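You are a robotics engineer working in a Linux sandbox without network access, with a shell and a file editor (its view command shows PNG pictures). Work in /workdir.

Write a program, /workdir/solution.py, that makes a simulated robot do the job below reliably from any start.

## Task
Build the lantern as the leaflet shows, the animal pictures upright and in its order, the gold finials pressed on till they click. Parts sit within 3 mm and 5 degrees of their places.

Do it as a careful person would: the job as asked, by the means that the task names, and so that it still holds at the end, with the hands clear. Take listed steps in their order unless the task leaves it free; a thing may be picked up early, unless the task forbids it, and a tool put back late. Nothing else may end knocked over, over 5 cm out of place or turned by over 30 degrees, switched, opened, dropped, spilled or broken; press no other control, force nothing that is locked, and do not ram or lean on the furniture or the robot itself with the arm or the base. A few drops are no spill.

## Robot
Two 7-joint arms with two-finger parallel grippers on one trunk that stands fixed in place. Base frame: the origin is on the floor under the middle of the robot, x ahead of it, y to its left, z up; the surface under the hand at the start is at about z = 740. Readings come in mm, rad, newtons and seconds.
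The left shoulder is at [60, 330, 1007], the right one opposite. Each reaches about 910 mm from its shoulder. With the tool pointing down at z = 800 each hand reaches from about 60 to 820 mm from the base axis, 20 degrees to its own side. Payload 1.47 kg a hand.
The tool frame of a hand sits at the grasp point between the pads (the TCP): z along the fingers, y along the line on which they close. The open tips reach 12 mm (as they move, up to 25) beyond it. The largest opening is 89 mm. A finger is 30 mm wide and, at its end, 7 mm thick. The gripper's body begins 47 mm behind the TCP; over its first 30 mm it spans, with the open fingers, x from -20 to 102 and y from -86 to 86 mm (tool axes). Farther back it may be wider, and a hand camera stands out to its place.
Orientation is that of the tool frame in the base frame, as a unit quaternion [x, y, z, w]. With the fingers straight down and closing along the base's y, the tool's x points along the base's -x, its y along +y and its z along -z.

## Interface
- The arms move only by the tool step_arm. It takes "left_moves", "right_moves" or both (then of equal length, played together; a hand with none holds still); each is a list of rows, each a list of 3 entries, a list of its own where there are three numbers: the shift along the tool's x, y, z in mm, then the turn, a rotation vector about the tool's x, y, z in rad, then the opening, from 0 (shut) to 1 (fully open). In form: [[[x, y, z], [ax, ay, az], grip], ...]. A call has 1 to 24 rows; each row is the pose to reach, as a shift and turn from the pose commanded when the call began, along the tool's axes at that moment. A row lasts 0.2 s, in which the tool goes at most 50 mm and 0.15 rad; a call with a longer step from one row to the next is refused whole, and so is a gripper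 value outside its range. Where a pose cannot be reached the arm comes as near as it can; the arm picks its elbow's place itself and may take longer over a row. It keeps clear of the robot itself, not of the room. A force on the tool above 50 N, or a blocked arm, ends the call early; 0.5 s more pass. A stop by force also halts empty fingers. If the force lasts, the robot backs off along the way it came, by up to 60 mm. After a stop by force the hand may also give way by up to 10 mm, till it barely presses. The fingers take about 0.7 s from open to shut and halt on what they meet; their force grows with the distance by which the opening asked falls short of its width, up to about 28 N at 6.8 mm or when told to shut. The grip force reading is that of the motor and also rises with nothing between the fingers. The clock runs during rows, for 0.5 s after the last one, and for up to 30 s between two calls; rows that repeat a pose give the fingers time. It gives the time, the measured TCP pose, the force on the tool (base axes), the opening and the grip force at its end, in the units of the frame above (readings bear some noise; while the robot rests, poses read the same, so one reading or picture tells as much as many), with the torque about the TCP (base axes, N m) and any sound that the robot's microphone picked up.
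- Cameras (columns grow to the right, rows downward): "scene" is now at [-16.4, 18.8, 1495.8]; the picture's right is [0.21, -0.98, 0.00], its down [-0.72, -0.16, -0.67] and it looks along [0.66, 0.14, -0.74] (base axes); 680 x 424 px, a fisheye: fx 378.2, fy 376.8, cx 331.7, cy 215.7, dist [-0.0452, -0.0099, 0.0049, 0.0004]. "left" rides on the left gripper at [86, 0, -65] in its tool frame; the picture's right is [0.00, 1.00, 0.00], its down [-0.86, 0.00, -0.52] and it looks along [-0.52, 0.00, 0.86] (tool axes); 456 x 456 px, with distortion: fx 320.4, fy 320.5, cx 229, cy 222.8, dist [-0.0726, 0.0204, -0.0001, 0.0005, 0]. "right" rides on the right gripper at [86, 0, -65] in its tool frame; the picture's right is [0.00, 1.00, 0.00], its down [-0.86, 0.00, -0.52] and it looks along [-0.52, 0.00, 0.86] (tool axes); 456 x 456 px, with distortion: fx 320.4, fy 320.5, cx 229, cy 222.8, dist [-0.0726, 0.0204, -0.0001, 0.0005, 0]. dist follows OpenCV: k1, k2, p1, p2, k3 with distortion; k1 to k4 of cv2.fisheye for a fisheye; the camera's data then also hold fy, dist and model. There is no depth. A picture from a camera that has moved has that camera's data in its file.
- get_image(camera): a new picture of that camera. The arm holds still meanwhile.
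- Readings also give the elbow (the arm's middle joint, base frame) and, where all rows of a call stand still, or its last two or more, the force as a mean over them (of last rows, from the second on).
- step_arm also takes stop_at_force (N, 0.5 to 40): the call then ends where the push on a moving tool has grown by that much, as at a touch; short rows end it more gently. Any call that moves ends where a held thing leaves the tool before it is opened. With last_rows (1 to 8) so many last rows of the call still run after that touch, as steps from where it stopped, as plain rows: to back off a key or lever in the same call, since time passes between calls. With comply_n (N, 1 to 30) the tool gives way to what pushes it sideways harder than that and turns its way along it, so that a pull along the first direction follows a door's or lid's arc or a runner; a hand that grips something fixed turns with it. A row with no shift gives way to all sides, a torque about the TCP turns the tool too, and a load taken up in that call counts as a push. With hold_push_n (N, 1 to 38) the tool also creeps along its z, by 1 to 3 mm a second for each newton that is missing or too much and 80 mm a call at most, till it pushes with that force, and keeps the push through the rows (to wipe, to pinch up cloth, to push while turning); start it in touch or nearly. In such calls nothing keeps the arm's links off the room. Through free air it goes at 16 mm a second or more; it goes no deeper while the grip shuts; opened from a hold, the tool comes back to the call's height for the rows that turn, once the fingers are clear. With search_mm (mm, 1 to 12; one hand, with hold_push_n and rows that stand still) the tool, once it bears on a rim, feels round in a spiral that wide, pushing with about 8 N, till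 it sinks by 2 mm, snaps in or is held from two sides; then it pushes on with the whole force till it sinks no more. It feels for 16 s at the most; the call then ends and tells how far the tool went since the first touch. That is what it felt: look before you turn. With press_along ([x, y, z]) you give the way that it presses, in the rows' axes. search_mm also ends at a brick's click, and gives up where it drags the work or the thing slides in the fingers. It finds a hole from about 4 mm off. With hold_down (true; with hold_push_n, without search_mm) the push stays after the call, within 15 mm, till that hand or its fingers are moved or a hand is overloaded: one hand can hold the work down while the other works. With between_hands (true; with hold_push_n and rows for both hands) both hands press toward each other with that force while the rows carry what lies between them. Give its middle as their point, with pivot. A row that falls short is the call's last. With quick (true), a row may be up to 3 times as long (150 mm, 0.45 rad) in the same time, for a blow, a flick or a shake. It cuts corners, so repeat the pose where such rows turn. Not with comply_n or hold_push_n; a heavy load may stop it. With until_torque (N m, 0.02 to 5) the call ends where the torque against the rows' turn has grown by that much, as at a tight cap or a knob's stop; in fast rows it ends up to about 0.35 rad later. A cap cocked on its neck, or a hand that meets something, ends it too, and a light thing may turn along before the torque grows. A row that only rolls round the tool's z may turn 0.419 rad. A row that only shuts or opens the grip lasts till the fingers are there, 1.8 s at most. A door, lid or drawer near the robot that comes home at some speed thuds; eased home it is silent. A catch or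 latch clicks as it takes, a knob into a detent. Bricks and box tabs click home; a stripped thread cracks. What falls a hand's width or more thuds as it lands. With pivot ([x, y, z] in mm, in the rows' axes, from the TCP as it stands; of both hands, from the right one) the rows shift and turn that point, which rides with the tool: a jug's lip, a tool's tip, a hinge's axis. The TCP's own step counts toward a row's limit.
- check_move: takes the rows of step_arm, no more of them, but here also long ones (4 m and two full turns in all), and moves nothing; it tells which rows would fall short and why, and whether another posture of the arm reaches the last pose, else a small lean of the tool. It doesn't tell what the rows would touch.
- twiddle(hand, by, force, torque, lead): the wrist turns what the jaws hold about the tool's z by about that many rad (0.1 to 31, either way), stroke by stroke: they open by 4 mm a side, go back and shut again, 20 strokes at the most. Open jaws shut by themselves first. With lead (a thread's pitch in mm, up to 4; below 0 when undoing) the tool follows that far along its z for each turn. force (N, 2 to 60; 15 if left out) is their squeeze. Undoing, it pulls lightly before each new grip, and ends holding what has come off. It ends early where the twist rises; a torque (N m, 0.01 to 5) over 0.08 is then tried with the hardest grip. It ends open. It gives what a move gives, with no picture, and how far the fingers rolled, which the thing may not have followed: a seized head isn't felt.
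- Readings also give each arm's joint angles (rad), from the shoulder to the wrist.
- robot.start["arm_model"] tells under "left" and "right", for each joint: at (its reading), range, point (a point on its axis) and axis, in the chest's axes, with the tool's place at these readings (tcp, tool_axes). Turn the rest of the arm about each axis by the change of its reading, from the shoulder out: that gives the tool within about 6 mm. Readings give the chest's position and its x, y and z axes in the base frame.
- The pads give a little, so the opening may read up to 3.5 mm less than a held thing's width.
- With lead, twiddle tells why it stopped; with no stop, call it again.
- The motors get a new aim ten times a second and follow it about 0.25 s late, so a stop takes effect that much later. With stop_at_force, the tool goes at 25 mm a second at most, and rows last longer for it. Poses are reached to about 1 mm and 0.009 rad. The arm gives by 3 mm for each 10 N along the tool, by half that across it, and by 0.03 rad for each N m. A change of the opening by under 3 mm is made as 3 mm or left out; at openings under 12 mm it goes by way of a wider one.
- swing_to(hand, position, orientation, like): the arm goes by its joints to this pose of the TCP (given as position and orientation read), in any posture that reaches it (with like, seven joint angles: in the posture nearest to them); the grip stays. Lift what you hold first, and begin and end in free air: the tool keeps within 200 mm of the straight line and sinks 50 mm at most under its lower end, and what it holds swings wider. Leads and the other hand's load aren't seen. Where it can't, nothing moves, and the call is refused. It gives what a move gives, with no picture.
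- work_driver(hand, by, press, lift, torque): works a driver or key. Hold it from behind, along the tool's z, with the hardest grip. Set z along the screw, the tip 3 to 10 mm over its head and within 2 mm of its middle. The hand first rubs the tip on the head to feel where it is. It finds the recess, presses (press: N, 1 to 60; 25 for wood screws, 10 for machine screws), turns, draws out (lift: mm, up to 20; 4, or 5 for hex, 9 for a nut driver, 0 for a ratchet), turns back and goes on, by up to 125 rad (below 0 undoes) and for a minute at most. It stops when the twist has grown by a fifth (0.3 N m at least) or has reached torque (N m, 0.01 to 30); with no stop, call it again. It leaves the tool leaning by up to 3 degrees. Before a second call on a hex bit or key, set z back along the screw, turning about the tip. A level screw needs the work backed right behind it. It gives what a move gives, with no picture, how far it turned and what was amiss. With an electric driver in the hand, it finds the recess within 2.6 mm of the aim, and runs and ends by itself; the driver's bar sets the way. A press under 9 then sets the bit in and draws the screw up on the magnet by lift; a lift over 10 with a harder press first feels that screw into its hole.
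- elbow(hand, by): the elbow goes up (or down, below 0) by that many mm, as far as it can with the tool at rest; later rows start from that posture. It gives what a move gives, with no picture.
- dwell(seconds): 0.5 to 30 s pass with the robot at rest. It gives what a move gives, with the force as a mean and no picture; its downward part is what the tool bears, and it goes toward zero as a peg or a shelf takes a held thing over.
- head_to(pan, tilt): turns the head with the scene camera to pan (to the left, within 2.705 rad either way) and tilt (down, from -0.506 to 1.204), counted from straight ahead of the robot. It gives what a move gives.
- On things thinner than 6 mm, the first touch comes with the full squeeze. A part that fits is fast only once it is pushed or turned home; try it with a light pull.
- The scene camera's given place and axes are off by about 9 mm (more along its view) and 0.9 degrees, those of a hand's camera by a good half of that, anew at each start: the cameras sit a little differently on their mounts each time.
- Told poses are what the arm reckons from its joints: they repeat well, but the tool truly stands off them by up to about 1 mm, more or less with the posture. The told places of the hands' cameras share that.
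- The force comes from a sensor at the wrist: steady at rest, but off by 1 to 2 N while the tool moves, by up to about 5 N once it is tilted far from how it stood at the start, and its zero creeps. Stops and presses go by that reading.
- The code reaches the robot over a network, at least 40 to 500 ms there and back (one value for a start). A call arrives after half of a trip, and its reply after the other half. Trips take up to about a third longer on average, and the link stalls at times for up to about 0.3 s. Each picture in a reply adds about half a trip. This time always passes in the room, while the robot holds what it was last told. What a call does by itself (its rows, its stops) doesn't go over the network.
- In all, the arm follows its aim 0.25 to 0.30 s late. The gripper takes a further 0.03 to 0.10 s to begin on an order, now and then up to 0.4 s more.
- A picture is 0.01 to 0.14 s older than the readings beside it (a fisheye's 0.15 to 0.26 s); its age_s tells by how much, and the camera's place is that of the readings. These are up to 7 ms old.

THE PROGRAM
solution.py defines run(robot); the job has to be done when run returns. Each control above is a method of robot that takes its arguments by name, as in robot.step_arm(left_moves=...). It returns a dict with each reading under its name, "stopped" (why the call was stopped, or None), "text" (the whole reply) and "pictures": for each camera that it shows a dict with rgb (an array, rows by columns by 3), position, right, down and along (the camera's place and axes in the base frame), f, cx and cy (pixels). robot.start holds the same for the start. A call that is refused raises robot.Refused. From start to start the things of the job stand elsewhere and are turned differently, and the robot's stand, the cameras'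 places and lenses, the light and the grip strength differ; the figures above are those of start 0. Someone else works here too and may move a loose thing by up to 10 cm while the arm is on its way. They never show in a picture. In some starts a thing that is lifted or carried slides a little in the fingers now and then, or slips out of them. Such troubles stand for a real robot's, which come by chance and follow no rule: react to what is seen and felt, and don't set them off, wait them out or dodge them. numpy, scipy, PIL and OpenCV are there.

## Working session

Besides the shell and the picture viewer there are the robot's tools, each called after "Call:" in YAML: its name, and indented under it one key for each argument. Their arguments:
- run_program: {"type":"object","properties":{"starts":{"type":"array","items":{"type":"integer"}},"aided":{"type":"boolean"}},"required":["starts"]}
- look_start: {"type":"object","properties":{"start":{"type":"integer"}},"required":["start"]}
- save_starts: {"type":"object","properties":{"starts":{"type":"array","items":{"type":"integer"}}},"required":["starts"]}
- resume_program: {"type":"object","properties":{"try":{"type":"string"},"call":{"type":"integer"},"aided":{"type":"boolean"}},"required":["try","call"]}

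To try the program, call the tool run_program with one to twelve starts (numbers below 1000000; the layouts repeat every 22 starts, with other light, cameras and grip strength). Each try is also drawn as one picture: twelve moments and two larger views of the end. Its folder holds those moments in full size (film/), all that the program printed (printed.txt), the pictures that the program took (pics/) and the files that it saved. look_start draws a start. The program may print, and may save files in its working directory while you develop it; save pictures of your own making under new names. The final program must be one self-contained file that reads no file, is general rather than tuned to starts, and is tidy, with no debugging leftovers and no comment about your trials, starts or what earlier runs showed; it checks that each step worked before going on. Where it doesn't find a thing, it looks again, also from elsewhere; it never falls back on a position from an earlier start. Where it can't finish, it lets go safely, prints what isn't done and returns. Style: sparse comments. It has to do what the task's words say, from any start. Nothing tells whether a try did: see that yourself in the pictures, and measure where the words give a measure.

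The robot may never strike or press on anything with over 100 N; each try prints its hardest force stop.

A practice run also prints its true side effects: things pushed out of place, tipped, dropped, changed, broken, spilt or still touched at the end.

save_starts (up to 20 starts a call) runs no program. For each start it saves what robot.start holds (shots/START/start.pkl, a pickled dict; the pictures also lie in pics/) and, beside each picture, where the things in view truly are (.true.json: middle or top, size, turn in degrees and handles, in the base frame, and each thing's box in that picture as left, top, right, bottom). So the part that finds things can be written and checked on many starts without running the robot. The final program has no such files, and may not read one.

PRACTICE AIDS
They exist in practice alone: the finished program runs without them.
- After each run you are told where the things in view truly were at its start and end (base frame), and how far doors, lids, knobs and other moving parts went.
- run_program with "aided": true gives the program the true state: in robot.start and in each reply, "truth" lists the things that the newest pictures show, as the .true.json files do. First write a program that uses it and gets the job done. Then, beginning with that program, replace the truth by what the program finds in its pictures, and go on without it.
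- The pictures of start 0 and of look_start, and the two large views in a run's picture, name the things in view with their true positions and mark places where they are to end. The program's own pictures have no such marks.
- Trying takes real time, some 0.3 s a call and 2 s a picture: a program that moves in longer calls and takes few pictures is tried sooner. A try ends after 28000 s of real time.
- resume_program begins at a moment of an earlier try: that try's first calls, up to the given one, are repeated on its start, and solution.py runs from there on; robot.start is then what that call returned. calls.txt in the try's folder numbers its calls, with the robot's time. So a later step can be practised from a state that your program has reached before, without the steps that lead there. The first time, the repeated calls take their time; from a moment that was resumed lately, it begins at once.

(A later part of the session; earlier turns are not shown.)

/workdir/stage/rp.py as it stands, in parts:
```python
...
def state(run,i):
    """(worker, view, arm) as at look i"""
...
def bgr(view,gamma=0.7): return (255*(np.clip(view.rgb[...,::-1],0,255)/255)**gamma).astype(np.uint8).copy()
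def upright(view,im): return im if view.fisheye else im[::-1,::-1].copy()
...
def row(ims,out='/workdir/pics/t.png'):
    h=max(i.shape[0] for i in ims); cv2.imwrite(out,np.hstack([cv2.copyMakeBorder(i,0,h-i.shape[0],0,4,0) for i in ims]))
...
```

```bash
cd /workdir/stage && grep -A8 "FIT refine rabbit 0.89" ../runs/039_start6604/log.txt | cut -c1-140; python3 -c "
from rp import *
ims=[]
for run,i in (('039_start6604',38),('039_start6604',39),('039_start6604',40)):
    w,v,a=state(run,i); ims.append(upright(v,bgr(v)))
row(ims)"; grep -B9 -A12 "rabbit: it went astray" ../runs/039_start6608/log.txt | cut -c1-130 | grep -v swing;  grep -B6 -A14 "bear: it went astray" ../runs/039_start6620/log.txt | cut -c1-130 | grep -v swing
```

```text
 FIT refine rabbit 0.89 388 moved [-0.1  0.3  0. ] deg [-0.2  0.   0. ] swell 0.09 
   200 step_ l 3  t388 [646.3 669.6 894.6] F [-0.2 -0.3 -0.1] g 29.2  
   201 step_ l 13 5 t392 [646.6 669.2 830.6] F [ 0.1 -0.4 -0.2] g 29.2  
   202 step_ l 1  t393 [646.2 669.2 831.1] F [-1.1 -0.4  0. ] g 2.9  
   203 step_ l 8  t396 [646.3 669.4 906.4] F [-0.2 -0.4 -0.5] g 2.9  
   204 step_ l 2  t397 [645.3 669.3 966.3] F [-0.1 -0.8 -0.6] g 2.9  
   205 swing l 0  t399 [ 635.7  394.9 1051. ] F [-0.2 -0.3  0. ] g 0.0 stopped (left hand): the held thing left the tool; the commanded pose
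!! rabbit: it went astray
   206 step_ l 1  t402 [ 635.9  394.  1051.1] F [-0.1 -0.3 -0.1] g 88.7  
 look 38 left call 210
 look 39 left call 213
 FIT refine rabbit 0.77 221 moved [3.1 0.2 0.2] deg [-2.7 -0.   0.7] swell 1.01 
 FIT refine rabbit 0.89 358 moved [-0.  -0.2 -0. ] deg [ 0.3 -0.   0.3] swell 0.13 
   214 step_ l 3  t425 [639.  629.1 894.4] F [-0.1 -0.2 -0.4] g 29.1  
   215 step_ l 13 5 t428 [637.7 629.  831.1] F [ 0.2  0.1 -0.3] g 29.1  
   216 step_ l 1  t430 [637.9 629.  831.3] F [0.4 0.1 0.1] g 2.8  
   217 step_ l 8  t433 [637.8 629.4 906.5] F [-0.2  0.  -0.2] g 0.0 stopped in row 8 (left hand): the held thing left the tool; th
!! rabbit: it went astray
   218 step_ l 1  t434 [637.8 629.4 906.4] F [ 0.1 -0.1 -0.4] g 88.8  
 look 40 left call 221
 look 41 left call 224
 find rabbit [('0.18', 649, 626)]
 find rabbit [('0.20', 648, 628)]
PLAN rabbit [648. 628.] -> [488. 150.] ['l0:0.0', 'l0:0.0'] 0s call 224 real 954
   226 step_ l 1  t450 [603.8 621.  906.4] F [ 0.   0.  -0.3] g 28.1  
 look 42 left call 228
 FIT refine bear 0.90 159 moved [-1.3 -1.  -0. ] deg [-1.4  0.   1. ] swell -0.25 
 FIT refine bear 0.89 241 moved [ 0.4 -0.3 -0. ] deg [-0.6  0.  -0.5] swell -0.05 
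   286 step_ r 3  t534 [ 662.3 -262.4  901.8] F [-1.   0.9  0.9] g 28.1  
   287 step_ r 13 5 t537 [ 662.1 -263.3  839.9] F [-0.9  0.8  0.8] g 28.1  
   288 step_ r 1  t538 [ 662.2 -263.3  840.1] F [-0.8  0.9  0.8] g 2.9  
   289 step_ r 8  t541 [ 661.9 -263.5  914.8] F [-0.9  0.9  0.7] g 0.0 stopped in row 8 (right hand): the held thing left the tool
!! bear: it went astray
   290 step_ r 1  t542 [ 662.2 -263.7  914.9] F [-0.9  0.8  0.4] g 88.8  
 look 52 right call 293
 look 53 right call 296
 find bear [('0.33', 659, -270)]
 find bear [('0.32', 659, -259)]
PLAN bear [ 659. -270.] -> [540. 151.] ['r4:1.1', 'r4:0.0'] 1s call 296 real 1132
   299 step_ r 1  t558 [ 614.3 -262.3  908.3] F [-0.7  0.9  0.6] g 28.1  
 look 54 right call 301
 look 55 right call 304
```

View /workdir/pics/t.png

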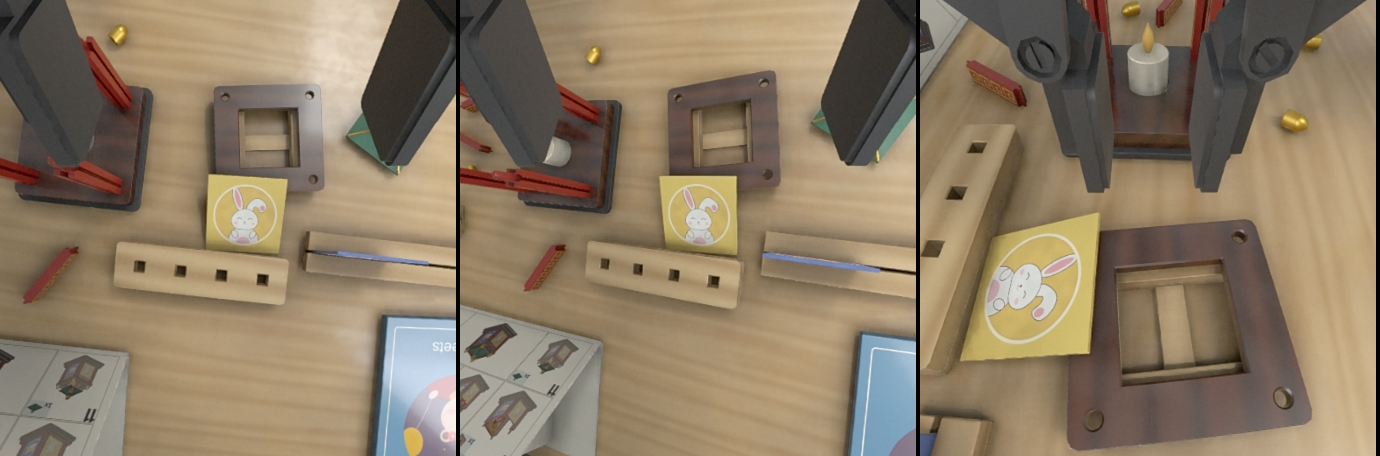

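```bash
cd /workdir && wc -l stage/*.py | tail -50
```

```text
   191 stage/a_geo.py
   347 stage/b_vision.py
   220 stage/c_models.py
   165 stage/d_arms.py
   124 stage/e_world.py
     5 stage/ed.py
    27 stage/exp1.py
    25 stage/exp2.py
    35 stage/exp3.py
    27 stage/exp4.py
    46 stage/exp5.py
   215 stage/f_plan.py
   575 stage/g_job.py
    72 stage/rp.py
     6 stage/t1.py
    12 stage/t10.py
    12 stage/t11.py
    27 stage/t12.py
    32 stage/t13.py
    11 stage/t14.py
     8 stage/t15.py
     9 stage/t16.py
    14 stage/t17.py
    14 stage/t18.py
    18 stage/t19.py
     9 stage/t2.py
    15 stage/t20.py
     7 stage/t21.py
    25 stage/t22.py
     7 stage/t23.py
    14 stage/t24.py
    10 stage/t25.py
    14 stage/t26.py
    21 stage/t3.py
     7 stage/t4.py
    15 stage/t5.py
    18 stage/t6.py
    27 stage/t7.py
    48 stage/t8.py
    15 stage/t9.py
   129 stage/x_dev.py
  2618 total
```

```bash
cd /workdir/stage && cat a_geo.py b_vision.py
```

```text
import re
from copy import copy
from functools import lru_cache
from itertools import combinations, product

import cv2
import numpy as np
from scipy.spatial.transform import Rotation

TABLE = 740.0
FULL_GAP = 89.0
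EX, EY, EZ = np.eye(3)
DOWN = np.diag([-1.0, 1.0, -1.0])
rad = np.radians


class Trouble(Exception):
    """A step did not work and may be tried again."""


class Refusal(Trouble):
    """The robot refused a call."""


class Lost(Trouble):
    """A part is not where it should be."""

    def __init__(self, part):
        super().__init__('it went astray')
        self.part = part


# ---------------------------------------------------------------- geometry

def vec(*v):
    return np.array(v, float)


def norm(v):
    return float(np.sqrt(np.dot(v, v)))


def unit(v):
    return np.asarray(v, float) / norm(v)


def cross(a, b):
    return vec(a[1] * b[2] - a[2] * b[1], a[2] * b[0] - a[0] * b[2], a[0] * b[1] - a[1] * b[0])


def rot(v):
    return cv2.Rodrigues(np.asarray(v, float))[0]


def rotvec(R):
    return Rotation.from_matrix(R).as_rotvec()


def wrap(a, period=2 * np.pi):
    return (a + period / 2) % period - period / 2


def angle(a, b):
    return float(np.arctan2(norm(cross(a, b)), np.dot(a, b)))


def align(a, b):
    """Rotation vector of the shortest turn that takes direction a to b."""
    c = cross(a, b)
    return c / norm(c) * angle(a, b) if norm(c) > 1e-9 else np.zeros(3)


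def heading(v):
    return float(np.arctan2(v[1], v[0]))


def pose(p=(0, 0, 0), R=None):
    T = np.eye(4)
    T[:3, 3] = p
    if R is not None:
        T[:3, :3] = R
    return T


def shift(x=0.0, y=0.0, z=0.0):
    return pose((x, y, z))


def turn(v):
    return pose(R=rot(v))


def level(p, yaw):
    return pose(p, rot(yaw * EZ))


def inv(T):
    return pose(-T[:3, :3].T @ T[:3, 3], T[:3, :3].T)


def apply(T, points):
    return np.asarray(points, float) @ T[:3, :3].T + T[:3, 3]


def pos(T):
    return T[:3, 3].copy()


def yaw_of(T):
    return heading(T[:3, 0])


def tilt_of(T):
    return angle(T[:3, 2], EZ)


def raised(T, dz):
    return shift(z=dz) @ T


def from_above(p, yaw, pitch=0.0, roll=0.0):
    """Tool pose with the camera side toward yaw; pitch > 0 lifts the camera side."""
    return pose(p, rot((yaw + np.pi) * EZ) @ DOWN @ rot(pitch * EY) @ rot(roll * EX))


def apart(A, B):
    return norm(pos(A) - pos(B)), norm(rotvec(A[:3, :3].T @ B[:3, :3]))


def between(A, B, step):
    """Poses on the straight way from A to B, at most `step` mm apart."""
    distance, bend = apart(A, B)
    n = max(1, int(np.ceil(max(distance / step, bend / 0.12))))
    axis = rotvec(A[:3, :3].T @ B[:3, :3])
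    return [pose(pos(A) + (pos(B) - pos(A)) * s, A[:3, :3] @ rot(axis * s)) for s in np.arange(1, n + 1) / n]


def spun(T, period, count):
    return [turn(period * k / count * EZ) @ T for k in range(count)]


def end_for_end(T, middle):
    return T @ shift(*middle) @ turn(np.pi * EX) @ shift(*-middle)


def block(x, y, z):
    """Lowest and highest corner of a box; a single number stands for that far either way."""
    return np.array([(-s, s) if np.isscalar(s) else sorted(s) for s in (x, y, z)], float).T


def corners(b):
    return np.array([(x, y, z) for x in b[:, 0] for y in b[:, 1] for z in b[:, 2]])


def skin(blocks, spacing):
    """Points spread over the faces of boxes."""
    points = []
    for low, high in blocks:
        step = max(spacing, (high - low).max() / 10)
        grid = np.stack(np.meshgrid(*[np.linspace(a, b, int(np.ceil((b - a) / step)) + 1)
                                      for a, b in zip(low, high)]), -1).reshape(-1, 3)
        points.append(grid[((grid == low) | (grid == high)).any(1)])
    return np.vstack(points)


class Boxes:
    """Boxes in the room, given as groups of (blocks, pose)."""

    def __init__(self, groups):
        items = [(b, T) for blocks, T in groups for b in blocks]
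        self.axes = np.array([T[:3, :3] for _, T in items]).reshape(-1, 3, 3)
        self.middle = np.array([apply(T, b.mean(0)) for b, T in items]).reshape(-1, 1, 3)
        self.half = np.array([(b[1] - b[0]) / 2 for b, _ in items]).reshape(-1, 1, 3)

    def distances(self, points, which=slice(None)):
        out = np.abs((points - self.middle[which]) @ self.axes[which]) - self.half[which]
        return np.sqrt((np.maximum(out, 0) ** 2).sum(-1)) + np.minimum(out.max(-1), 0)

    def gaps(self, points, radii=0.0, enough=40.0):
        """For each box its distance from the balls around the points, counted up to `enough`."""
        middle = (points.min(0) + points.max(0)) / 2
        near = self.distances(middle)[:, 0] < norm(points.max(0) - middle) + np.max(radii) + enough
        return np.r_[np.minimum((self.distances(points, near) - radii).min(1), enough), enough]

    def cut(self, origin, points, grow=1.0):
        """Which of the lines from origin to the points meet a box."""
        start = (origin - self.middle) @ self.axes
        step = (points - origin) @ self.axes + 1e-9
        a, b = (-self.half - grow - start) / step, (self.half + grow - start) / step
        enter, leave = np.minimum(a, b).max(-1), np.maximum(a, b).min(-1)
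        return ((enter < leave) & (enter < 1) & (enter > 0)).any(0)


# ---------------------------------------------------------------- pictures

class View:
    """A picture and the pose of its camera: a told pose and a correction to it."""

    def __init__(self, picture, told, camera, hands):
        self.rgb = np.asarray(picture['rgb'], np.float32)
        self.told, self.camera, self.hands = told, camera, hands
        self.focal = vec(picture['f'], picture.get('fy', picture['f']))
        self.centre = vec(picture['cx'], picture['cy'])
        self.dist = np.r_[picture.get('dist', []), np.zeros(5)][:5]
        self.fisheye = picture.get('model') == 'fisheye'
        self.size = self.rgb.shape[1::-1]
        self.channels = {}
        logs = np.log(cv2.GaussianBlur(self.rgb, (0, 0), 0.7) + 6).transpose(2, 0, 1)
        self.tones = np.stack([logs[0] - logs[1], logs[1] - logs[2], logs.mean(0)], -1)
        self.tones -= camera.wood_tone(self.tones[::3, ::3].reshape(-1, 3))
        light = self.tones[..., 2]
        self.tones[..., 1] += 0.12 * np.maximum(light, -0.8) + 0.3 * np.clip(light - 0.25, 0, 0.4)

    @property
    def T(self):
        return self.told @ self.camera.fix

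    def pixels(self, P):
        """Pixels of points given in the camera's frame."""
        xy = P[:, :2] / np.maximum(P[:, 2:], 1.0)
        r2 = (xy ** 2).sum(1, keepdims=True) + 1e-12
        k = self.dist
        if self.fisheye:
            t2 = np.arctan(np.sqrt(r2)) ** 2
            xy = xy * np.sqrt(t2 / r2) * (1 + t2 * (k[0] + t2 * (k[1] + t2 * (k[2] + t2 * k[3]))))
        else:
            r2 = np.minimum(r2, 1.5)
            xy = (xy * (1 + r2 * (k[0] + r2 * (k[1] + r2 * k[4])) + 2 * (k[2] * xy[:, 1:] + k[3] * xy[:, :1]))
                  + r2 * vec(k[3], k[2]))
        return xy * self.focal + self.centre

    def project(self, points):
        return self.pixels(apply(inv(self.T), np.reshape(points, (-1, 3))))

    def on_level(self, uv, z):
        """Where the pixels' rays meet the height z."""
        K = np.array([[self.focal[0], 0, self.centre[0]], [0, self.focal[1], self.centre[1]], [0, 0, 1]])
        uv = np.array(uv, float).reshape(-1, 1, 2)
        xy = cv2.fisheye.undistortPoints(uv, K, self.dist[:4]) if self.fisheye else cv2.undistortPoints(uv, K, self.dist)
        rays = np.c_[xy.reshape(-1, 2), np.ones(len(uv))] @ self.T[:3, :3].T
        return pos(self.T) + rays * (z - self.T[2, 3]) / np.minimum(rays[:, 2:], -1e-3)

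    def inside(self, uv, margin=0):
        return ((uv >= margin) & (uv <= np.array(self.size) - 1 - margin)).all(-1)

    def paint(self, solids):
        """Mask of convex solids, each given by its corners in the camera's frame."""
        canvas = np.zeros(self.size[::-1], np.uint8)
        for P in solids:
            P = P[P[:, 2] > 5]
            if len(P) > 3:
                outline = cv2.convexHull(np.clip(self.pixels(P) * 8, -3e4, 3e4).astype(np.int32))
                cv2.fillConvexPoly(canvas, outline, 1, shift=3)
        return canvas

    def clear(self, groups, z):
        """Mask of the pixels that see down to the height z past the hands and the groups of (blocks, pose)."""
        width, height = (n // 4 for n in self.size)
        uv = np.stack(np.meshgrid(np.arange(width), np.arange(height)), -1) * 4 + 1.5
        hidden = Boxes(self.hands + groups).cut(pos(self.T), self.on_level(uv, z), 3.0)
        return cv2.resize(np.float32(~hidden).reshape(height, width), self.size, interpolation=cv2.INTER_NEAREST)

    def channel(self, colour):
        """A picture that is near 1 on things of that colour and near 0 on the table."""
        if colour not in self.channels:
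            self.channels[colour] = np.float32(COLOURS[colour](*self.tones.transpose(2, 0, 1)))
        return self.channels[colour]

    def shade(self, colour, points):
        """How much of that colour shows at the points."""
        return cv2.remap(self.channel(colour), np.float32(self.project(points))[None], None, cv2.INTER_LINEAR).mean()


class Camera:
    """What has been learnt about a camera: how it sits on its mount and how it sees the table's wood."""

    def __init__(self):
        self.fix = np.eye(4)
        self.wood = vec(0.28, 0.46, 4.5)
        self.settled = False

    def wood_tone(self, tones):
        spread = vec(0.07, 0.12, 1.0) if self.settled else vec(0.17, 0.24, 0.9)
        wooden = (np.abs(tones - self.wood) < spread).all(1)
        if wooden.mean() < 0.06:
            return self.wood
        tone = np.median(tones[wooden], 0)
        if not self.settled:
            self.wood, self.settled = tone, True
        return tone


class Shape:
    """Convex solids whose outline is looked for, with the rims of holes in them and the creases round their tops."""

    def __init__(self, colour, solids, blocks, rims=(), creases=()):
        self.colour, self.blocks = colour, blocks
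        groups = [np.asarray(g, float) for g in (*solids, *rims, *creases)]
        self.points = np.vstack(groups)
        ends = np.cumsum([0] + [len(g) for g in groups])
        index = [np.arange(a, b) for a, b in zip(ends, ends[1:])]
        self.solids, marks = index[:len(solids)], index[len(solids):]
        self.rims, self.creases = marks[:len(rims)], marks[len(rims):]
        self.middle = (self.points.min(0) + self.points.max(0)) / 2


def lathe(profile, sides=32):
    t = (np.arange(sides) + 0.5) * 2 * np.pi / sides
    return np.vstack([np.c_[r * np.cos(t), r * np.sin(t), np.full(sides, z)] for r, z in profile])


def square(half, z):
    return np.array([(half, half, z), (-half, half, z), (-half, -half, z), (half, -half, z)], float)


def rounded(half, radius, levels):
    t = np.linspace(0, np.pi / 2, 6)
    arc = np.c_[np.cos(t), np.sin(t)] * radius + half - radius
    ring = np.vstack([arc, arc[::-1] * (-1, 1), -arc, arc[::-1] * (1, -1)])
    return np.vstack([np.c_[ring, np.full(len(ring), z)] for z in levels])


def along_loop(view, P, loop, spacing):
    """Evenly spaced points of a closed loop: their two corners, blend and outward pixel normal."""
    uv = view.pixels(P[loop])
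    edge = np.roll(uv, -1, 0) - uv
    length = np.hypot(*edge.T) + 1e-9
    ends = np.cumsum(length)
    count = int(min(ends[-1] / spacing, 600))
    at = (np.arange(count) + 0.5) * ends[-1] / max(count, 1)
    k = np.searchsorted(ends, at)
    part = 1 - (ends[k] - at) / length[k]
    a, b = loop[k], np.roll(loop, -1)[k]
    blend = part * P[a, 2] / (part * P[a, 2] + (1 - part) * P[b, 2])
    side = np.sign((uv[:, 0] * edge[:, 1] - uv[:, 1] * edge[:, 0]).sum())
    return a, b, blend, side * np.c_[edge[k, 1], -edge[k, 0]] / length[k, None]


def find_edges(image, uv, normal, reach):
    """Where along each normal the image falls most steeply, and by how much."""
    steps = np.arange(-reach - 1.5, reach + 1.6, 0.5)
    side = np.c_[-normal[:, 1], normal[:, 0]]
    profile = 0
    for k in (-1, 0, 1):
        at = ((uv + k * side)[:, None] + normal[:, None] * steps[None, :, None]).astype(np.float32)
        profile = profile + cv2.remap(image, at[..., 0], at[..., 1], cv2.INTER_CUBIC,
                                      borderMode=cv2.BORDER_REPLICATE) / 3
    fall, steps = profile[:, :-4] - profile[:, 4:], steps[2:-2]
    if fall.ndim == 3:
        fall = 2 * np.linalg.norm(fall, axis=2)
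    peak = (fall[:, 1:-1] >= fall[:, :-2]) & (fall[:, 1:-1] >= fall[:, 2:])
    k = np.argmax(peak * fall[:, 1:-1] * np.exp(-0.5 * (steps[1:-1] / reach) ** 2), 1) + 1
    rows = np.arange(len(uv))
    a, b, c = fall[rows, k - 1], fall[rows, k], fall[rows, k + 1]
    return steps[k] + 0.25 * np.clip((a - c) / np.minimum(a - 2 * b + c, -1e-6), -1, 1), b * peak[rows, k - 1]


class Sight:
    """A shape as one view should show it, among things (shape, pose) that may hide its edges.

    From close by the creases count too, and a long edge counts no more than a short one.
    """

    def __init__(self, view, shape, others=(), close=False):
        self.view, self.shape, self.close = view, shape, close
        self.screens = Boxes(view.hands + [(s.blocks, T) for s, T in others])
        self.alike = Boxes([(s.blocks, T) for s, T in others if s.colour == shape.colour])

    def loops(self, P):
        """Each loop of corners with its sort and the picture in which it shows."""
        view, shape = self.view, self.shape
        for sort, loops, image in (('outline', shape.solids, view.channel(shape.colour)),
                                   ('rim', shape.rims, view.channel('hole')),
                                   ('crease', shape.creases * self.close, view.rgb / 90)):
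            for loop in loops:
                if P[loop, 2].min() > 5:
                    yield sort, loop, image

    def measure(self, M, reach):
        """Find the edges near where they lie when the shape's pose in the camera's frame is M."""
        view, shape = self.view, self.shape
        P = apply(M, shape.points)
        found = [np.zeros((0, 8))]
        for sort, loop, image in self.loops(P):
            outer, rest = sort == 'outline', [P[s] for s in shape.solids if s is not loop]
            if outer:
                loop = loop[cv2.convexHull(np.float32(P[loop, :2] / P[loop, 2:]), returnPoints=False).ravel()]
            a, b, blend, normal = along_loop(view, P, loop, 2.0)
            points = P[a] + (P[b] - P[a]) * blend[:, None]
            uv = view.pixels(points)
            keep = np.flatnonzero(view.inside(uv, 5))
            if outer:
                for solids, outs in ((rest, (0, 2)), ([P[c] for c in shape.creases * self.close], (-1.5, -4))):
                    covered = view.paint(solids)
                    for out in outs:
                        u, v = np.rint(uv[keep] + out * normal[keep]).astype(int).T
                        keep = keep[covered[v, u] == 0]
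            hidden = self.screens.cut(pos(view.T), apply(view.T, points[keep]))
            keep = keep[~(hidden | outer & self.alike.cut(pos(view.T), apply(view.T, 5 * points[keep])))]
            if len(keep):
                offset, strength = find_edges(image, uv[keep], normal[keep], reach)
                place = (uv[keep] * normal[keep]).sum(1) + offset
                found.append(np.c_[a[keep], b[keep], blend[keep], normal[keep], place, strength,
                                   np.full(len(keep), outer)])
        found = np.vstack(found)
        first, second = found[:, :2].T.astype(int)
        a, b = shape.points[first], shape.points[second]
        self.points, self.normal, self.place = a + (b - a) * found[:, 2:3], found[:, 3:5], found[:, 5]
        self.outer = found[:, 7]
        self.share = np.minimum(1, 8 / np.bincount(first)[first]) if self.close else np.ones(len(found))
        self.weight = np.clip((found[:, 6] - 0.06) / 0.14, 0, 1) * (0.5 + 0.5 * self.outer)

    def errors(self, M):
        return (self.view.pixels(apply(M, self.points)) * self.normal).sum(1) - self.place

    def evidence(self, T, shifts, upright=1.0):
        """For each shift of the pose T, how plainly the edges then show; those upright in the picture may count less."""
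        M = inv(self.view.T) @ T
        self.measure(M, 2)
        weight = self.share * (self.normal ** 2 @ (upright, 1))
        if not len(weight):
            return np.zeros(len(shifts))
        P = apply(M, self.points) + (shifts @ self.view.T[:3, :3])[:, None]
        uv = self.view.pixels(P.reshape(-1, 3)).reshape(len(shifts), -1, 2)

        def fall(image):
            a, b = (cv2.remap(image, np.float32(uv + k * self.normal), None, cv2.INTER_LINEAR) for k in (-1, 1))
            return a - b

        step = np.linalg.norm(fall(self.view.tones), axis=2)
        colour = fall(self.view.channel(self.shape.colour))
        colour = np.where(self.outer, above(colour), np.abs(colour))
        step, colour = step / (step + 0.15), colour / (colour + 0.3)
        shown = np.where(self.outer, colour * (0.5 + step), step + colour)
        return (shown * self.view.inside(uv, 2)) @ weight


class Fit:
    """Adjusts x, zero beforehand give or take sigma, till the sights lie on the pictures' edges.

    poses(x) gives for each sight its shape's pose in the camera's frame. Blur may swell its outline a little.
    """

    def __init__(self, sights, poses, sigma, reach, start=()):
        if not sights:
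            raise Trouble('there is no view of it')
        n, shapes = len(sigma), list(dict.fromkeys(s.shape for s in sights))
        sigma = np.r_[sigma, np.full(len(shapes), 0.3)]
        x = np.zeros(len(sigma))
        x[:len(start)] = start / sigma[:len(start)]

        def errors(y):
            y = y * sigma
            return np.concatenate([s.errors(M) + y[n + shapes.index(s.shape)] * s.outer
                                   for s, M in zip(sights, poses(y[:n]))])

        for reach in [r for r in (30, 22, 15, 10, 7, 5, 3, 2, 2) if r <= reach + 1]:
            for sight, M in zip(sights, poses((x * sigma)[:n])):
                sight.measure(M, reach)
            weight, share = np.hstack([(s.weight, s.share) for s in sights])
            e = errors(x)
            J = np.column_stack([(errors(x + 0.01 * d) - e) / 0.01 for d in np.eye(len(x))])
            dx = np.zeros(len(x))
            for scale in (0.7 * reach, 0.4 * reach, 0.25 * reach, 0.25 * reach):
                w = weight * share / (1 + ((e + J @ dx) / scale) ** 2) ** 2
                H = J.T @ (J * w[:, None]) + np.eye(len(x))
                dx = -np.linalg.solve(H, J.T @ (w * e) + x)
            x += dx
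        self.x, self.swell = (x * sigma)[:n], (x * sigma)[n]
        self.spread = (np.sqrt(np.diag(np.linalg.inv(H))) * sigma)[:n]
        good = (np.abs(e + J @ dx) < 1.2) & (weight > 0.1)
        self.count = int(good.sum())
        self.score = good @ share / max(share.sum(), 12)


def nudge(x):
    return pose(x[:3], rot(x[3:6]))


class Search:
    """Looks over a whole view, at a coarse scale, for a shape in one of its resting poses."""

    def __init__(self, view, shape, rests, groups):
        self.view, self.shape, self.rests = view, shape, rests
        outline = apply(rests[0], shape.points)
        self.width, self.height = norm(np.ptp(outline, axis=0)), apply(rests[0], shape.middle)[2]
        pixels = self.width * view.focal[0] / max(1.2 * (view.T[2, 3] - self.height), 60)
        self.shrink = int(np.clip(np.ceil(pixels / 75), 1, 8))
        clear = view.clear(groups, outline[:, 2].max())
        self.image, self.clear = (cv2.resize(i, None, fx=1 / self.shrink, fy=1 / self.shrink, interpolation=cv2.INTER_AREA)
                                  for i in (np.minimum(view.channel(shape.colour), 1) * clear, clear))

    def correlate(self, T, span):
        """Slide T over its level, by up to span pixels, to where the shape stands out most.

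        Gives by how much it stands out, the share of it that is in view and the pose.
        """
        P = apply(inv(self.view.T) @ T, self.shape.points)
        uv = (self.view.pixels(P) + 0.5) / self.shrink - 0.5
        ring = int(np.clip(np.ptp(uv, axis=0).min() / 6, 2, 4))
        low = np.floor(uv.min(0)).astype(int) - ring - 1
        size = np.ceil(uv.max(0)).astype(int) + ring + 2 - low
        if size.max() > 300 or P[:, 2].min() < 20:
            return 0.0, 0.0, T
        inner = np.zeros(size[::-1], np.uint8)
        for solid in self.shape.solids:
            cv2.fillConvexPoly(inner, cv2.convexHull(np.rint((uv[solid] - low) * 8).astype(np.int32)), 1, shift=3)
        outer = cv2.dilate(inner, np.ones((2 * ring + 1,) * 2, np.uint8)) - inner
        inner -= cv2.erode(inner, np.ones((2 * ring + 3,) * 2, np.uint8))
        move = np.array([[1, 0, span - low[0]], [0, 1, span - low[1]]], float)
        windows = [cv2.warpAffine(i, move, tuple(int(n) for n in size + 2 * span)) for i in (self.image, self.clear)]
        (around, rim), (within, share) = ([cv2.matchTemplate(w, np.float32(mask) / max(int(mask.sum()), 1), cv2.TM_CCORR)
                                           for w in windows] for mask in (outer, inner))
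        _, contrast, _, (u, v) = cv2.minMaxLoc(within / np.maximum(share, 0.6) - around / np.maximum(rim, 0.2))
        middle = apply(T, self.shape.middle)
        there = self.view.on_level(self.view.project(middle) + (vec(u, v) - span) * self.shrink, middle[2])[0]
        return contrast, float(share[v, u]), shift(*(there - middle)) @ T

    def candidates(self, allowed):
        v, u = np.nonzero(cv2.blur(self.image, (2, 2)) > 0.35)
        if not len(u):
            return []
        seeds = self.view.on_level((np.c_[u, v] + 0.5) * self.shrink - 0.5, self.height)
        seeds = seeds[allowed(seeds)]
        _, cell, counts = np.unique(np.floor(seeds[:, :2] / (0.5 * self.width + 15)) @ (1, 1000), False, True, True)
        found = []
        for k in np.argsort(-counts)[:40]:
            seed = seeds[cell == k].mean(0)
            span = int(0.4 * self.width * self.view.focal[0] / self.shrink / norm(seed - pos(self.view.T))) + 3
            for reach in (span, span // 3 + 2):
                contrast, _, T = max((self.correlate(shift(*(seed - apply(rest, self.shape.middle))[:2]) @ rest, reach)
                                      for rest in self.rests), key=lambda c: c[0])
                seed = apply(T, self.shape.middle)
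                if contrast < 0.1 or not allowed(seed[None])[0]:
                    break
            else:
                found.append((contrast, T))
        return found
```

```bash
cd /workdir/stage && cat c_models.py d_arms.py
```

```text
# ---------------------------------------------------------------- the parts

def above(x):
    return np.maximum(x, 0)


def toward(rg, gb, hue, start=0.0, width=0.1):
    """How far tones lie from `start` of the way to a hue, less what lies off to its side."""
    size = norm(hue)
    along, aside = (rg * hue[0] + gb * hue[1]) / size, np.abs(rg * hue[1] - gb * hue[0]) / size
    return ((along - 2.5 * above(aside - width)) / size - start) / (1 - start)


# Each takes red over green, green over blue and lightness, as logarithms less those of the table.
COLOURS = {
    'dark': lambda rg, gb, light: (1 - np.exp(light)) / 0.55,
    'hole': lambda rg, gb, light: -light,
    'stain': lambda rg, gb, light: above(toward(rg, gb, (-0.02, -0.33), 0.1, 0.2) - above(-gb - 0.5) / 0.2),
    'paper': lambda rg, gb, light: above(np.minimum(toward(rg, gb, (-0.18, -0.18), 0.25), 1) - above(-rg - 0.3) / 0.12
                                         - above(-light - 0.2) / 0.3),
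    'sky': lambda rg, gb, light: above(toward(rg, gb, (-0.55, -0.53), 0.5)),
    'wax': lambda rg, gb, light: above(-rg / 0.15 - above(-rg - 0.25) / 0.07 - above(-gb - 0.3) / 0.15
                                       - above(-light - 0.45) / 0.3),
    'red': lambda rg, gb, light: above(rg - 0.4 * above(gb) - 0.08) / 0.55,
    'gold': lambda rg, gb, light: above(toward(rg, gb, (0.08, 0.7), 0.1, 0.15)),
    'green': lambda rg, gb, light: above(toward(rg, gb, (-0.62, -0.1), 0.15, 0.2)),
    'rabbit': lambda rg, gb, light: above(toward(rg, gb, (-0.01, 0.38), 0.1, 0.06)),
    'cat': lambda rg, gb, light: above(toward(rg, gb, (0.28, 0.45), 0.1, 0.08)),
    'dog': lambda rg, gb, light: above(toward(rg, gb, (-0.38, -0.78), 0.45)),
    'bear': lambda rg, gb, light: above(toward(rg, gb, (0.14, -0.62), 0.4)),
}

PITCH = 52.0
DECK = 28.0
CORNERS = ((1, 1), (1, -1), (-1, 1), (-1, -1))
BASE = Shape('dark', [rounded(73.2, 7.3, (10, 27.2)), rounded(79.9, 10.4, (3.3, 10.1))],
             [block(73, 73, (0, DECK)), block(80, 80, (0, 11))],
             [square(6, 26.4) + (a * PITCH, b * PITCH, 0) for a, b in CORNERS])
CANDLE = Shape('wax', [lathe([(19, 0), (19, 50)])], [block(18, 18, (0, 50)), block(5, 5, (50, 75))],
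               creases=[lathe([(19, 50)])])
FLAME = lathe([(2, 56), (2, 60), (1, 64)], 4)
POST = Shape('red', [corners(block(9, 9, (17, 136))), corners(block(5.6, 5.6, (0, 17))),
                     lathe([(4, 136), (4, 155), (2, 158)], 16)],
             [block(9, 9, (17, 136)), block(5.6, 5.6, (0, 17)), block(4, 4, (136, 158))],
             creases=[square(9, 136)])
SHEET = block(47, 1.5, (0, 96))
PANES = {name: Shape(name, [corners(SHEET)], [SHEET], creases=[square(1, 96) * (47, 1.5, 1)])
         for name in ('rabbit', 'dog', 'cat', 'bear')}
BARS = [block(42, 6, (0, 22)), block(47, 1.5, (0, 22))]
END = np.array([(42, -6, 22), (42, -1.5, 22), (47, -1.5, 22), (47, 1.5, 22), (42, 1.5, 22), (42, 6, 22)])
RAIL = Shape('red', [corners(b) for b in BARS], BARS, creases=[np.vstack([END, END * (-1, -1, 1)])])
FRAME = Shape('stain', [rounded(66, 7, (0, 10))],
              [block(66, (s * 36, s * 66), (0, 10)) for s in (1, -1)] +
              [block((s * 36, s * 66), 36, (0, 10)) for s in (1, -1)],
              creases=[rounded(65.6, 7, [9.6]), square(36.4, 9.6)])
FINIAL = Shape('gold', [lathe([(9, 0), (9, 17.5), (7.5, 19.5), (5, 22.5), (1.5, 25)])], [block(9, 9, (0, 25))])
ROOF = Shape('green', [np.vstack([square(42, 9), square(42, 12), square(27, 19)]),
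                       np.vstack([square(27, 19), square(17, 29)]), np.vstack([square(17, 29), square(11, 38)])],
             [block(35, 35, (0, 9)), block(42, 42, (9, 16)), block(30, 30, (16, 23)), block(20, 20, (23, 33)),
              block(13, 13, (33, 38)), block(10, 10, (38, 61))])

POST_SPACING = 50.0
PANE_SPACING = 120.0
POST_ROW = Shape('red', [POST.points[s] + (k * POST_SPACING, 0, 0) for k in (-1.5, -0.5, 0.5, 1.5) for s in POST.solids[::2]],
                 [block(84, 9, (0, 158))])


def plain(colour, *blocks):
    return Shape(colour, [corners(b) for b in blocks], blocks)


LEAFLET = plain('paper', block((0, 3), 210, (0, 299)))
CARTON = Shape('red', [corners(block(149, 93, (0, 55)))], [block(156, 100, (0, 60)), block(178, 115, (0, 12))])
PAD = plain('sky', block(155, 106, (0, 10)))
RACK = plain(None, block(108, 25, (0, 26)))
STAND = plain(None, block(118, 25, (0, 20)))
REST = plain(None, block(45, 45, (0, 16)))


def pinch(low, pitch, x=0.0, y=0.0):
    """Tool pose over a standing part, with the fingertips down to the height `low` at (x, y)."""
    height = low + 13 * abs(np.sin(rad(pitch))) + 10 * np.cos(rad(pitch))
    return from_above((x, y, height), 0, rad(pitch)) @ shift(z=-15)


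def pinches(low, pitches, cost=0.0, x=0.0, y=0.0):
    return [(cost + abs(p) / 12 + (p < 0), pinch(low, p, x, y)) for p in pitches]


def across(rest, at, pitches):
    """Grips from above at a point of a part that lies as `rest` has it, closing across its length."""
    under = inv(rest) @ pose(np.r_[apply(rest, at)[:2], TABLE])
    return [(cost, under @ turn(a * EZ) @ grip) for cost, grip in pinches(2.5, pitches) for a in (0, np.pi)]


def slant(radius, at):
    """A grip that suits a round part both lying with its x axis up and standing."""
    return from_above((1.5 - radius, 0, at), 0, rad(-30)) @ shift(15, 0, -25)


class Kind:
    """A sort of part. Its places are poses on the base; it meets its neighbours `entry` mm above them.

    `rests` holds families of poses in which it may be found; it is set down in those of the first.
    It goes in with `push` N; if it misses, it catches `ledge` mm above its place or higher.
    `askew` holds the turns, about its own axes at the height `pivot`, that the closing jaws may give it.
    """

    def __init__(self, shape, places, sides, rests, grips, width, opening, entry, ledge, push, askew=(), pivot=0):
        self.shape, self.places, self.rests = shape, places, rests
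        self.turns = spun(np.eye(4), 2 * np.pi, sides)
        self.grips = sorted(grips, key=lambda g: g[0])
        self.width, self.opening, self.entry, self.ledge, self.push = width, opening, entry, ledge, push
        self.may_slide = max(b[1, 2] for b in shape.blocks) / 4
        self.thin = shape in PANES.values()
        self.release = min(opening, width + 11)
        self.askew = [(0.0, np.eye(4))] + [(2 + norm(a) / 6, shift(z=pivot) @ turn(rad(a)) @ shift(z=-pivot))
                                           for a in sorted(askew, key=norm)]

    def toppled(self, grips, width):
        """The same part as it is taken when it lies on its side."""
        kind = copy(self)
        kind.grips, kind.width, kind.opening = grips, width, max(self.opening, width + 18)
        kind.askew = self.askew[:1]
        return kind


def standing(z, period, count):
    return spun(shift(z=TABLE + z), period, count)


def lying(radius, count=12):
    return spun(shift(z=TABLE + radius) @ turn(-np.pi / 2 * EY), 2 * np.pi, count)


def on_flank(half):
    return spun(shift(z=TABLE + half) @ turn(np.pi / 2 * EX), np.pi, 12)


def on_corners(z):
    return [shift(a * PITCH, b * PITCH, z) for a, b in CORNERS]


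def on_sides(z):
    """Front, right, back and left."""
    return spun(level((-PITCH, 0, z), np.pi / 2), 2 * np.pi, 4)


END_GRIP = pinch(62, -45, 33)
PANE_GRIPS = (pinches(60, (0, 15, -15)) + pinches(66, (15, 25), 1, 12) + pinches(68, (-15,), 1.5, -15) +
              pinches(62, (0, -10), 1.5, 10) + pinches(72, (-15,), 2, 20) + [(4.75, END_GRIP)] +
              pinches(70, (-30,), 2.5, 32) + pinches(74, (-30,), 5, 42) + pinches(76, (-10,), 5, 14))
KINDS = {
    'candle': Kind(CANDLE, [shift(z=10)], 12, [standing(0, 1, 1), lying(19)], pinches(24, (0, 15, -15, 30)),
                   38, 62, 18, 13, 12),
    'post': Kind(POST, on_corners(11), 4, [standing(0, np.pi / 2, 3), standing(9, np.pi / 2, 3), lying(9, 36)],
                 pinches(97, (0, 15, -15, 25)) + pinches(110, (15, -15, 25, -25), 1.5), 18, 32, 17, 14, 3.5),
    **{name: Kind(PANES[name], [place], 2, [standing(0, np.pi, 12), standing(6, np.pi, 12)], PANE_GRIPS,
                  3, 28, 141, 118, 5, [(2.3, 0, 0), (-2.3, 0, 0)])
       for name, place in zip(('rabbit', 'dog', 'cat', 'bear'), on_sides(DECK))},
    'rail': Kind(RAIL, on_sides(124), 2, [standing(0, np.pi, 12), on_flank(6)], pinches(3.5, (0, 15, -15, 25, -25, 35)),
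                 12, 30, 45, 21, 5, [(a, 0, 0) for a in (12, -12, 22, -22)], 11),
    'frame': Kind(FRAME, [shift(z=147)], 4, [standing(0, np.pi / 2, 6), standing(16, np.pi / 2, 6)],
                  pinches(1, (0,), y=51) + pinches(1, (0,), y=-51), 30, 52, 22, 21, 8),
    'finial': Kind(FINIAL, on_corners(157), 8, [lying(9), standing(0, 1, 1)],
                   across(lying(9)[0], 10 * EZ, (0, 15, -15, 30)) + [(0.0, slant(9, 11)), (1.5, slant(9, 13.5))],
                   17.5, 34, 12, 10, 8, [(a, 0, b) for a in (0, 25, -25) for b in (0, 10, -10) if a or b], 12.5),
    'roof': Kind(ROOF, [shift(z=148)], 4, [standing(0, np.pi / 2, 6)],
                 [(cost + a / 45, turn(rad(a) * EZ) @ g) for cost, g in pinches(40, (0, 15, -15, 25)) for a in (0, 45)],
                 20, 44, 9, 8, 6),
}
TOPPLED = {
    CANDLE: KINDS['candle'].toppled(across(lying(19)[0], 3 * EZ, (0, 15, -15)), 38),
    POST: KINDS['post'].toppled([g for z in (62, 40) for g in across(lying(9)[0], z * EZ, (0, 15, -15))], 18),
    RAIL: KINDS['rail'].toppled([g for x in (36, -36) for g in across(on_flank(6)[0], (x, 0, 11), (15, -15, 30, -30))], 22),
}

MOUNT = pose((86, 0, -65), rot(rad(-31.15) * EY) @ rot(rad(90) * EZ))


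def reach_of_tips(gap):
    return 25 - 0.003 * max(gap - 24, 0) ** 2


def finger_blocks(gap):
    tip, half = reach_of_tips(gap), gap / 2
    outer = 50 - 0.11 * gap
    links = ((15, 0, 7, 0, 12), (15, 0, 12, 12, 40), (13, 3, 23, 38, 54), (11, 6, 36, 47, 66), (11, 6, outer, 57, 82))
    return [block(x, (s * (half + a), s * (half + b)), (tip - c, tip - d)) for s in (1, -1) for x, a, b, c, d in links]


def finger_plate(half, end, radius, faces):
    t = np.linspace(0, np.pi / 2, 5)
    arc = np.c_[half - radius + radius * np.cos(t), end - radius + radius * np.sin(t)]
    ring = np.vstack([arc, arc * (-1, 1), [(half, end - 30), (-half, end - 30)]])
    return np.vstack([np.c_[ring[:, 0], np.full(len(ring), y), ring[:, 1]] for y in faces])


PLATES = [finger_plate(14.5, 10.85, 3.3, (44.7, 46.6)), finger_plate(15.6, 12.0, 3.9, (46.6, 51.6))]
OPEN_TIPS = Shape('dark', PLATES + [p * (1, -1, 1) for p in PLATES], [])
KNUCKLES = [block(30, 90, (-40, -12)), block(30, (53.5, 90), (-40, 0)), block(30, (-53.5, -90), (-40, 0))]
BODY = [block(27, 52, (-90, -46)), block(38, 52, (-190, -90)), block((-60, -32), 16, (-120, -82)),
        block((68, 104), 15, (-100, -60)), block((30, 80), 9, (-135, -88))]


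def hand_blocks(gap):
    return finger_blocks(gap) + BODY


@lru_cache(None)
def hand_points(gap, spacing):
    """Points on the hand, and how much room each wants."""
    t = np.linspace(0, np.pi / 2, 4)
    arc = np.r_[np.c_[11.6 + 4 * np.cos(t), 4 * np.sin(t) - 4], [(0, 0), (6, 0), (15.6, -8)]]
    tips = np.array([(a * x, b * (gap / 2 + y), reach_of_tips(gap) + z)
                     for x, z in arc for y in (0, 3.5, 7) for a, b in CORNERS])
    rest = skin([b for b in finger_blocks(gap) if b[1, 2] < reach_of_tips(gap)] + BODY, spacing)
    return np.vstack([tips, rest]), np.r_[np.zeros(len(tips)), np.full(len(rest), 2.0)]


# ---------------------------------------------------------------- arms

class Chain:
    """Forward and inverse kinematics of one arm."""

    def __init__(self, model, chest):
        self.at = np.array(model['at'])
        self.low, self.high = np.array(model['range']).T
        self.points = np.array(model['point']) + chest
        self.axes = np.array([unit(a) for a in model['axis']])
        self.tool = pose(np.array(model['tcp']) + chest, rot(rotvec(np.array(model['tool_axes']).T)))
        self.shoulder = self.points[0]
        self.hand = np.sign(self.axes[0][2])

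    def forward(self, q):
        R, t = np.eye(3), np.zeros(3)
        points, axes = np.empty((7, 3)), np.empty((7, 3))
        for i in range(7):
            points[i], axes[i] = R @ self.points[i] + t, R @ self.axes[i]
            R = R @ rot(self.axes[i] * (q[i] - self.at[i]))
            t = points[i] - R @ self.points[i]
        return pose(t, R) @ self.tool, points, axes

    def solve(self, T, q, steps=25):
        """Joint angles for T with the elbow up, the last joint unbounded; None if out of reach."""
        q = np.array(q, float)
        for i in range(steps):
            now, points, axes = self.forward(q)
            e = np.r_[(pos(T) - pos(now)) / 300, cv2.Rodrigues(T[:3, :3] @ now[:3, :3].T)[0].ravel()]
            if norm(e) < 1e-3 and i > 1:
                return q
            J = np.vstack([np.cross(axes, pos(now) - points).T / 300, axes.T])
            back = J.T @ np.linalg.inv(J @ J.T + 1e-4 * np.eye(6))
            relax = np.zeros(7)
            relax[2] = -0.5 * q[2] * (i < 8)
            dq = back @ (e - J @ relax) + relax
            q += dq * min(1.0, 0.6 / (np.abs(dq).max() + 1e-9))
            q[:6] = np.clip(q[:6], self.low[:6] + 0.03, self.high[:6] - 0.03)
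            q[3] = max(q[3], 0.54)
        return None

    def posture(self, T):
        """The usual posture for T; None if that is too far out, or too far across toward the other shoulder."""
        out = pos(T) - 250 * T[:3, 2] - self.shoulder
        if norm(out) > 730 or -np.sign(self.shoulder[1]) * heading(out) > 1.2:
            return None
        q = vec(self.hand * heading(out), 0.3, 0, 1.6, 0, 1.25, 0)
        now = self.forward(q)[0]
        q[6] = -self.hand * wrap(heading(rot(-align(-EZ, T[:3, 2])) @ T[:3, 0]) - yaw_of(now))
        usual, q = q, self.solve(T, q)
        if q is None or np.abs(q - usual)[[0, 2]].max() > 0.5 or abs(wrap(q[6])) > self.high[6] - 0.12:
            return None
        return np.r_[q[:6], wrap(q[6])]


class Arm:
    """One arm, and the part that it holds: `grip` is the tool's pose in the part's frame."""

    def __init__(self, bot, name):
        start = bot.robot.start
        self.bot, self.name = bot, name
        self.chain = Chain(start['arm_model'][name], np.array(start['chest position']))
        self.part, self.grip, self.width = None, None, 0.0
        self.read(start)
        self.aim = self.at
        self.opening = min(FULL_GAP, self.gap)

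    def read(self, reply):
        self.at = pose(reply[self.name + '_position'],
                       Rotation.from_quat(reply[self.name + '_orientation']).as_matrix())
        self.q = np.array(reply[self.name + '_joint angles'])
        self.gap = reply[self.name + '_finger_gap']
        self.force, self.moment = np.array(reply[self.name + '_force']), np.array(reply[self.name + '_moment'])
        if self.part:
            self.part.T = self.at @ inv(self.grip)

    def check_hold(self):
        if self.part and self.gap < self.width / 2:
            part, self.part, self.aim = self.part, None, self.at
            raise Lost(part)

    def send(self, poses, **options):
        """One step_arm call through absolute poses; tells why it stopped, if it did."""
        steps = [inv(self.aim) @ T for T in poses]
        grip = float(np.clip(self.opening / FULL_GAP, 0, 1))
        rows = [[pos(S).tolist(), rotvec(S[:3, :3]).tolist(), grip] for S in steps]
        stopped = self.bot.call('step_arm', **{self.name + '_moves': rows}, **options)['stopped']
        self.aim = poses[-1] if options and not stopped else self.at
        return stopped

    def follow(self, poses):
        for k in range(0, len(poses), 24):
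            stopped = self.send(poses[k:k + 24])
            if stopped:
                raise Trouble('the %s arm was stopped: %s' % (self.name, stopped))

    def move(self, goal, step=40.0, within=2.0):
        for _ in range(3):
            self.follow(between(self.aim, goal, step))
            distance, bend = apart(self.at, goal)
            if distance < within and bend < 0.015:
                return
        if distance > 4 or bend > 0.04:
            raise Trouble('the %s arm fell %.0f mm short' % (self.name, distance))

    def feel(self, goal, force, step):
        """Go straight down on the goal till something pushes back; tells whether it did."""
        poses, before = between(raised(goal, self.aim[2, 3] - goal[2, 3]), goal, step), self.force
        for k in range(0, len(poses), 24):
            if self.send(poses[k:k + 24], stop_at_force=force) or self.force[2] - before[2] > force:
                return True
        return False

    def withdraw(self, way):
        """Shift the tool by a vector, slowly at first."""
        goal = shift(*way) @ self.at
        self.send([shift(*(way * k ** 2 / 64)) @ self.aim for k in range(1, 9)])
        if apart(self.at, goal)[0] > 4:
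            self.move(goal)

    def swing(self, T, q):
        """Go by the joints to the posture q, which gives T; if that is refused, go the same way in rows."""
        try:
            stopped = self.bot.call('swing_to', hand=self.name, position=pos(T).tolist(), like=q.tolist(),
                                    orientation=Rotation.from_matrix(T[:3, :3]).as_quat().tolist())['stopped']
        except Refusal:
            way = [self.aim] + [self.chain.forward(on)[0] for on in np.linspace(self.q, q, 6)[1:-1]] + [T]
            return self.follow([S for A, B in zip(way, way[1:]) for S in between(A, B, 40)])
        self.aim = self.at if stopped else T
        if stopped:
            raise Trouble('the %s arm was stopped: %s' % (self.name, stopped))

    def jaws(self, opening):
        if opening != self.opening:
            self.opening = opening
            self.send([self.aim])

    def let_go(self, opening):
        self.part = None
        self.jaws(opening)


class Bot:
    def __init__(self, robot):
        self.robot = robot
        self.arms = Arm(self, 'left'), Arm(self, 'right')
        self.clicks = 0

    def other(self, arm):
        return self.arms[arm is self.arms[0]]

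    def call(self, name, **arguments):
        try:
            reply = getattr(self.robot, name)(**arguments)
        except self.robot.Refused as refusal:
            raise Refusal('%s was refused: %s' % (name, refusal)) from None
        self.clicks += len(re.findall(r'heard:.*(?:snap|click)', reply['text']))
        if 'left_position' in reply:
            for arm in self.arms:
                arm.read(reply)
            for arm in self.arms:
                arm.check_hold()
        return reply
```

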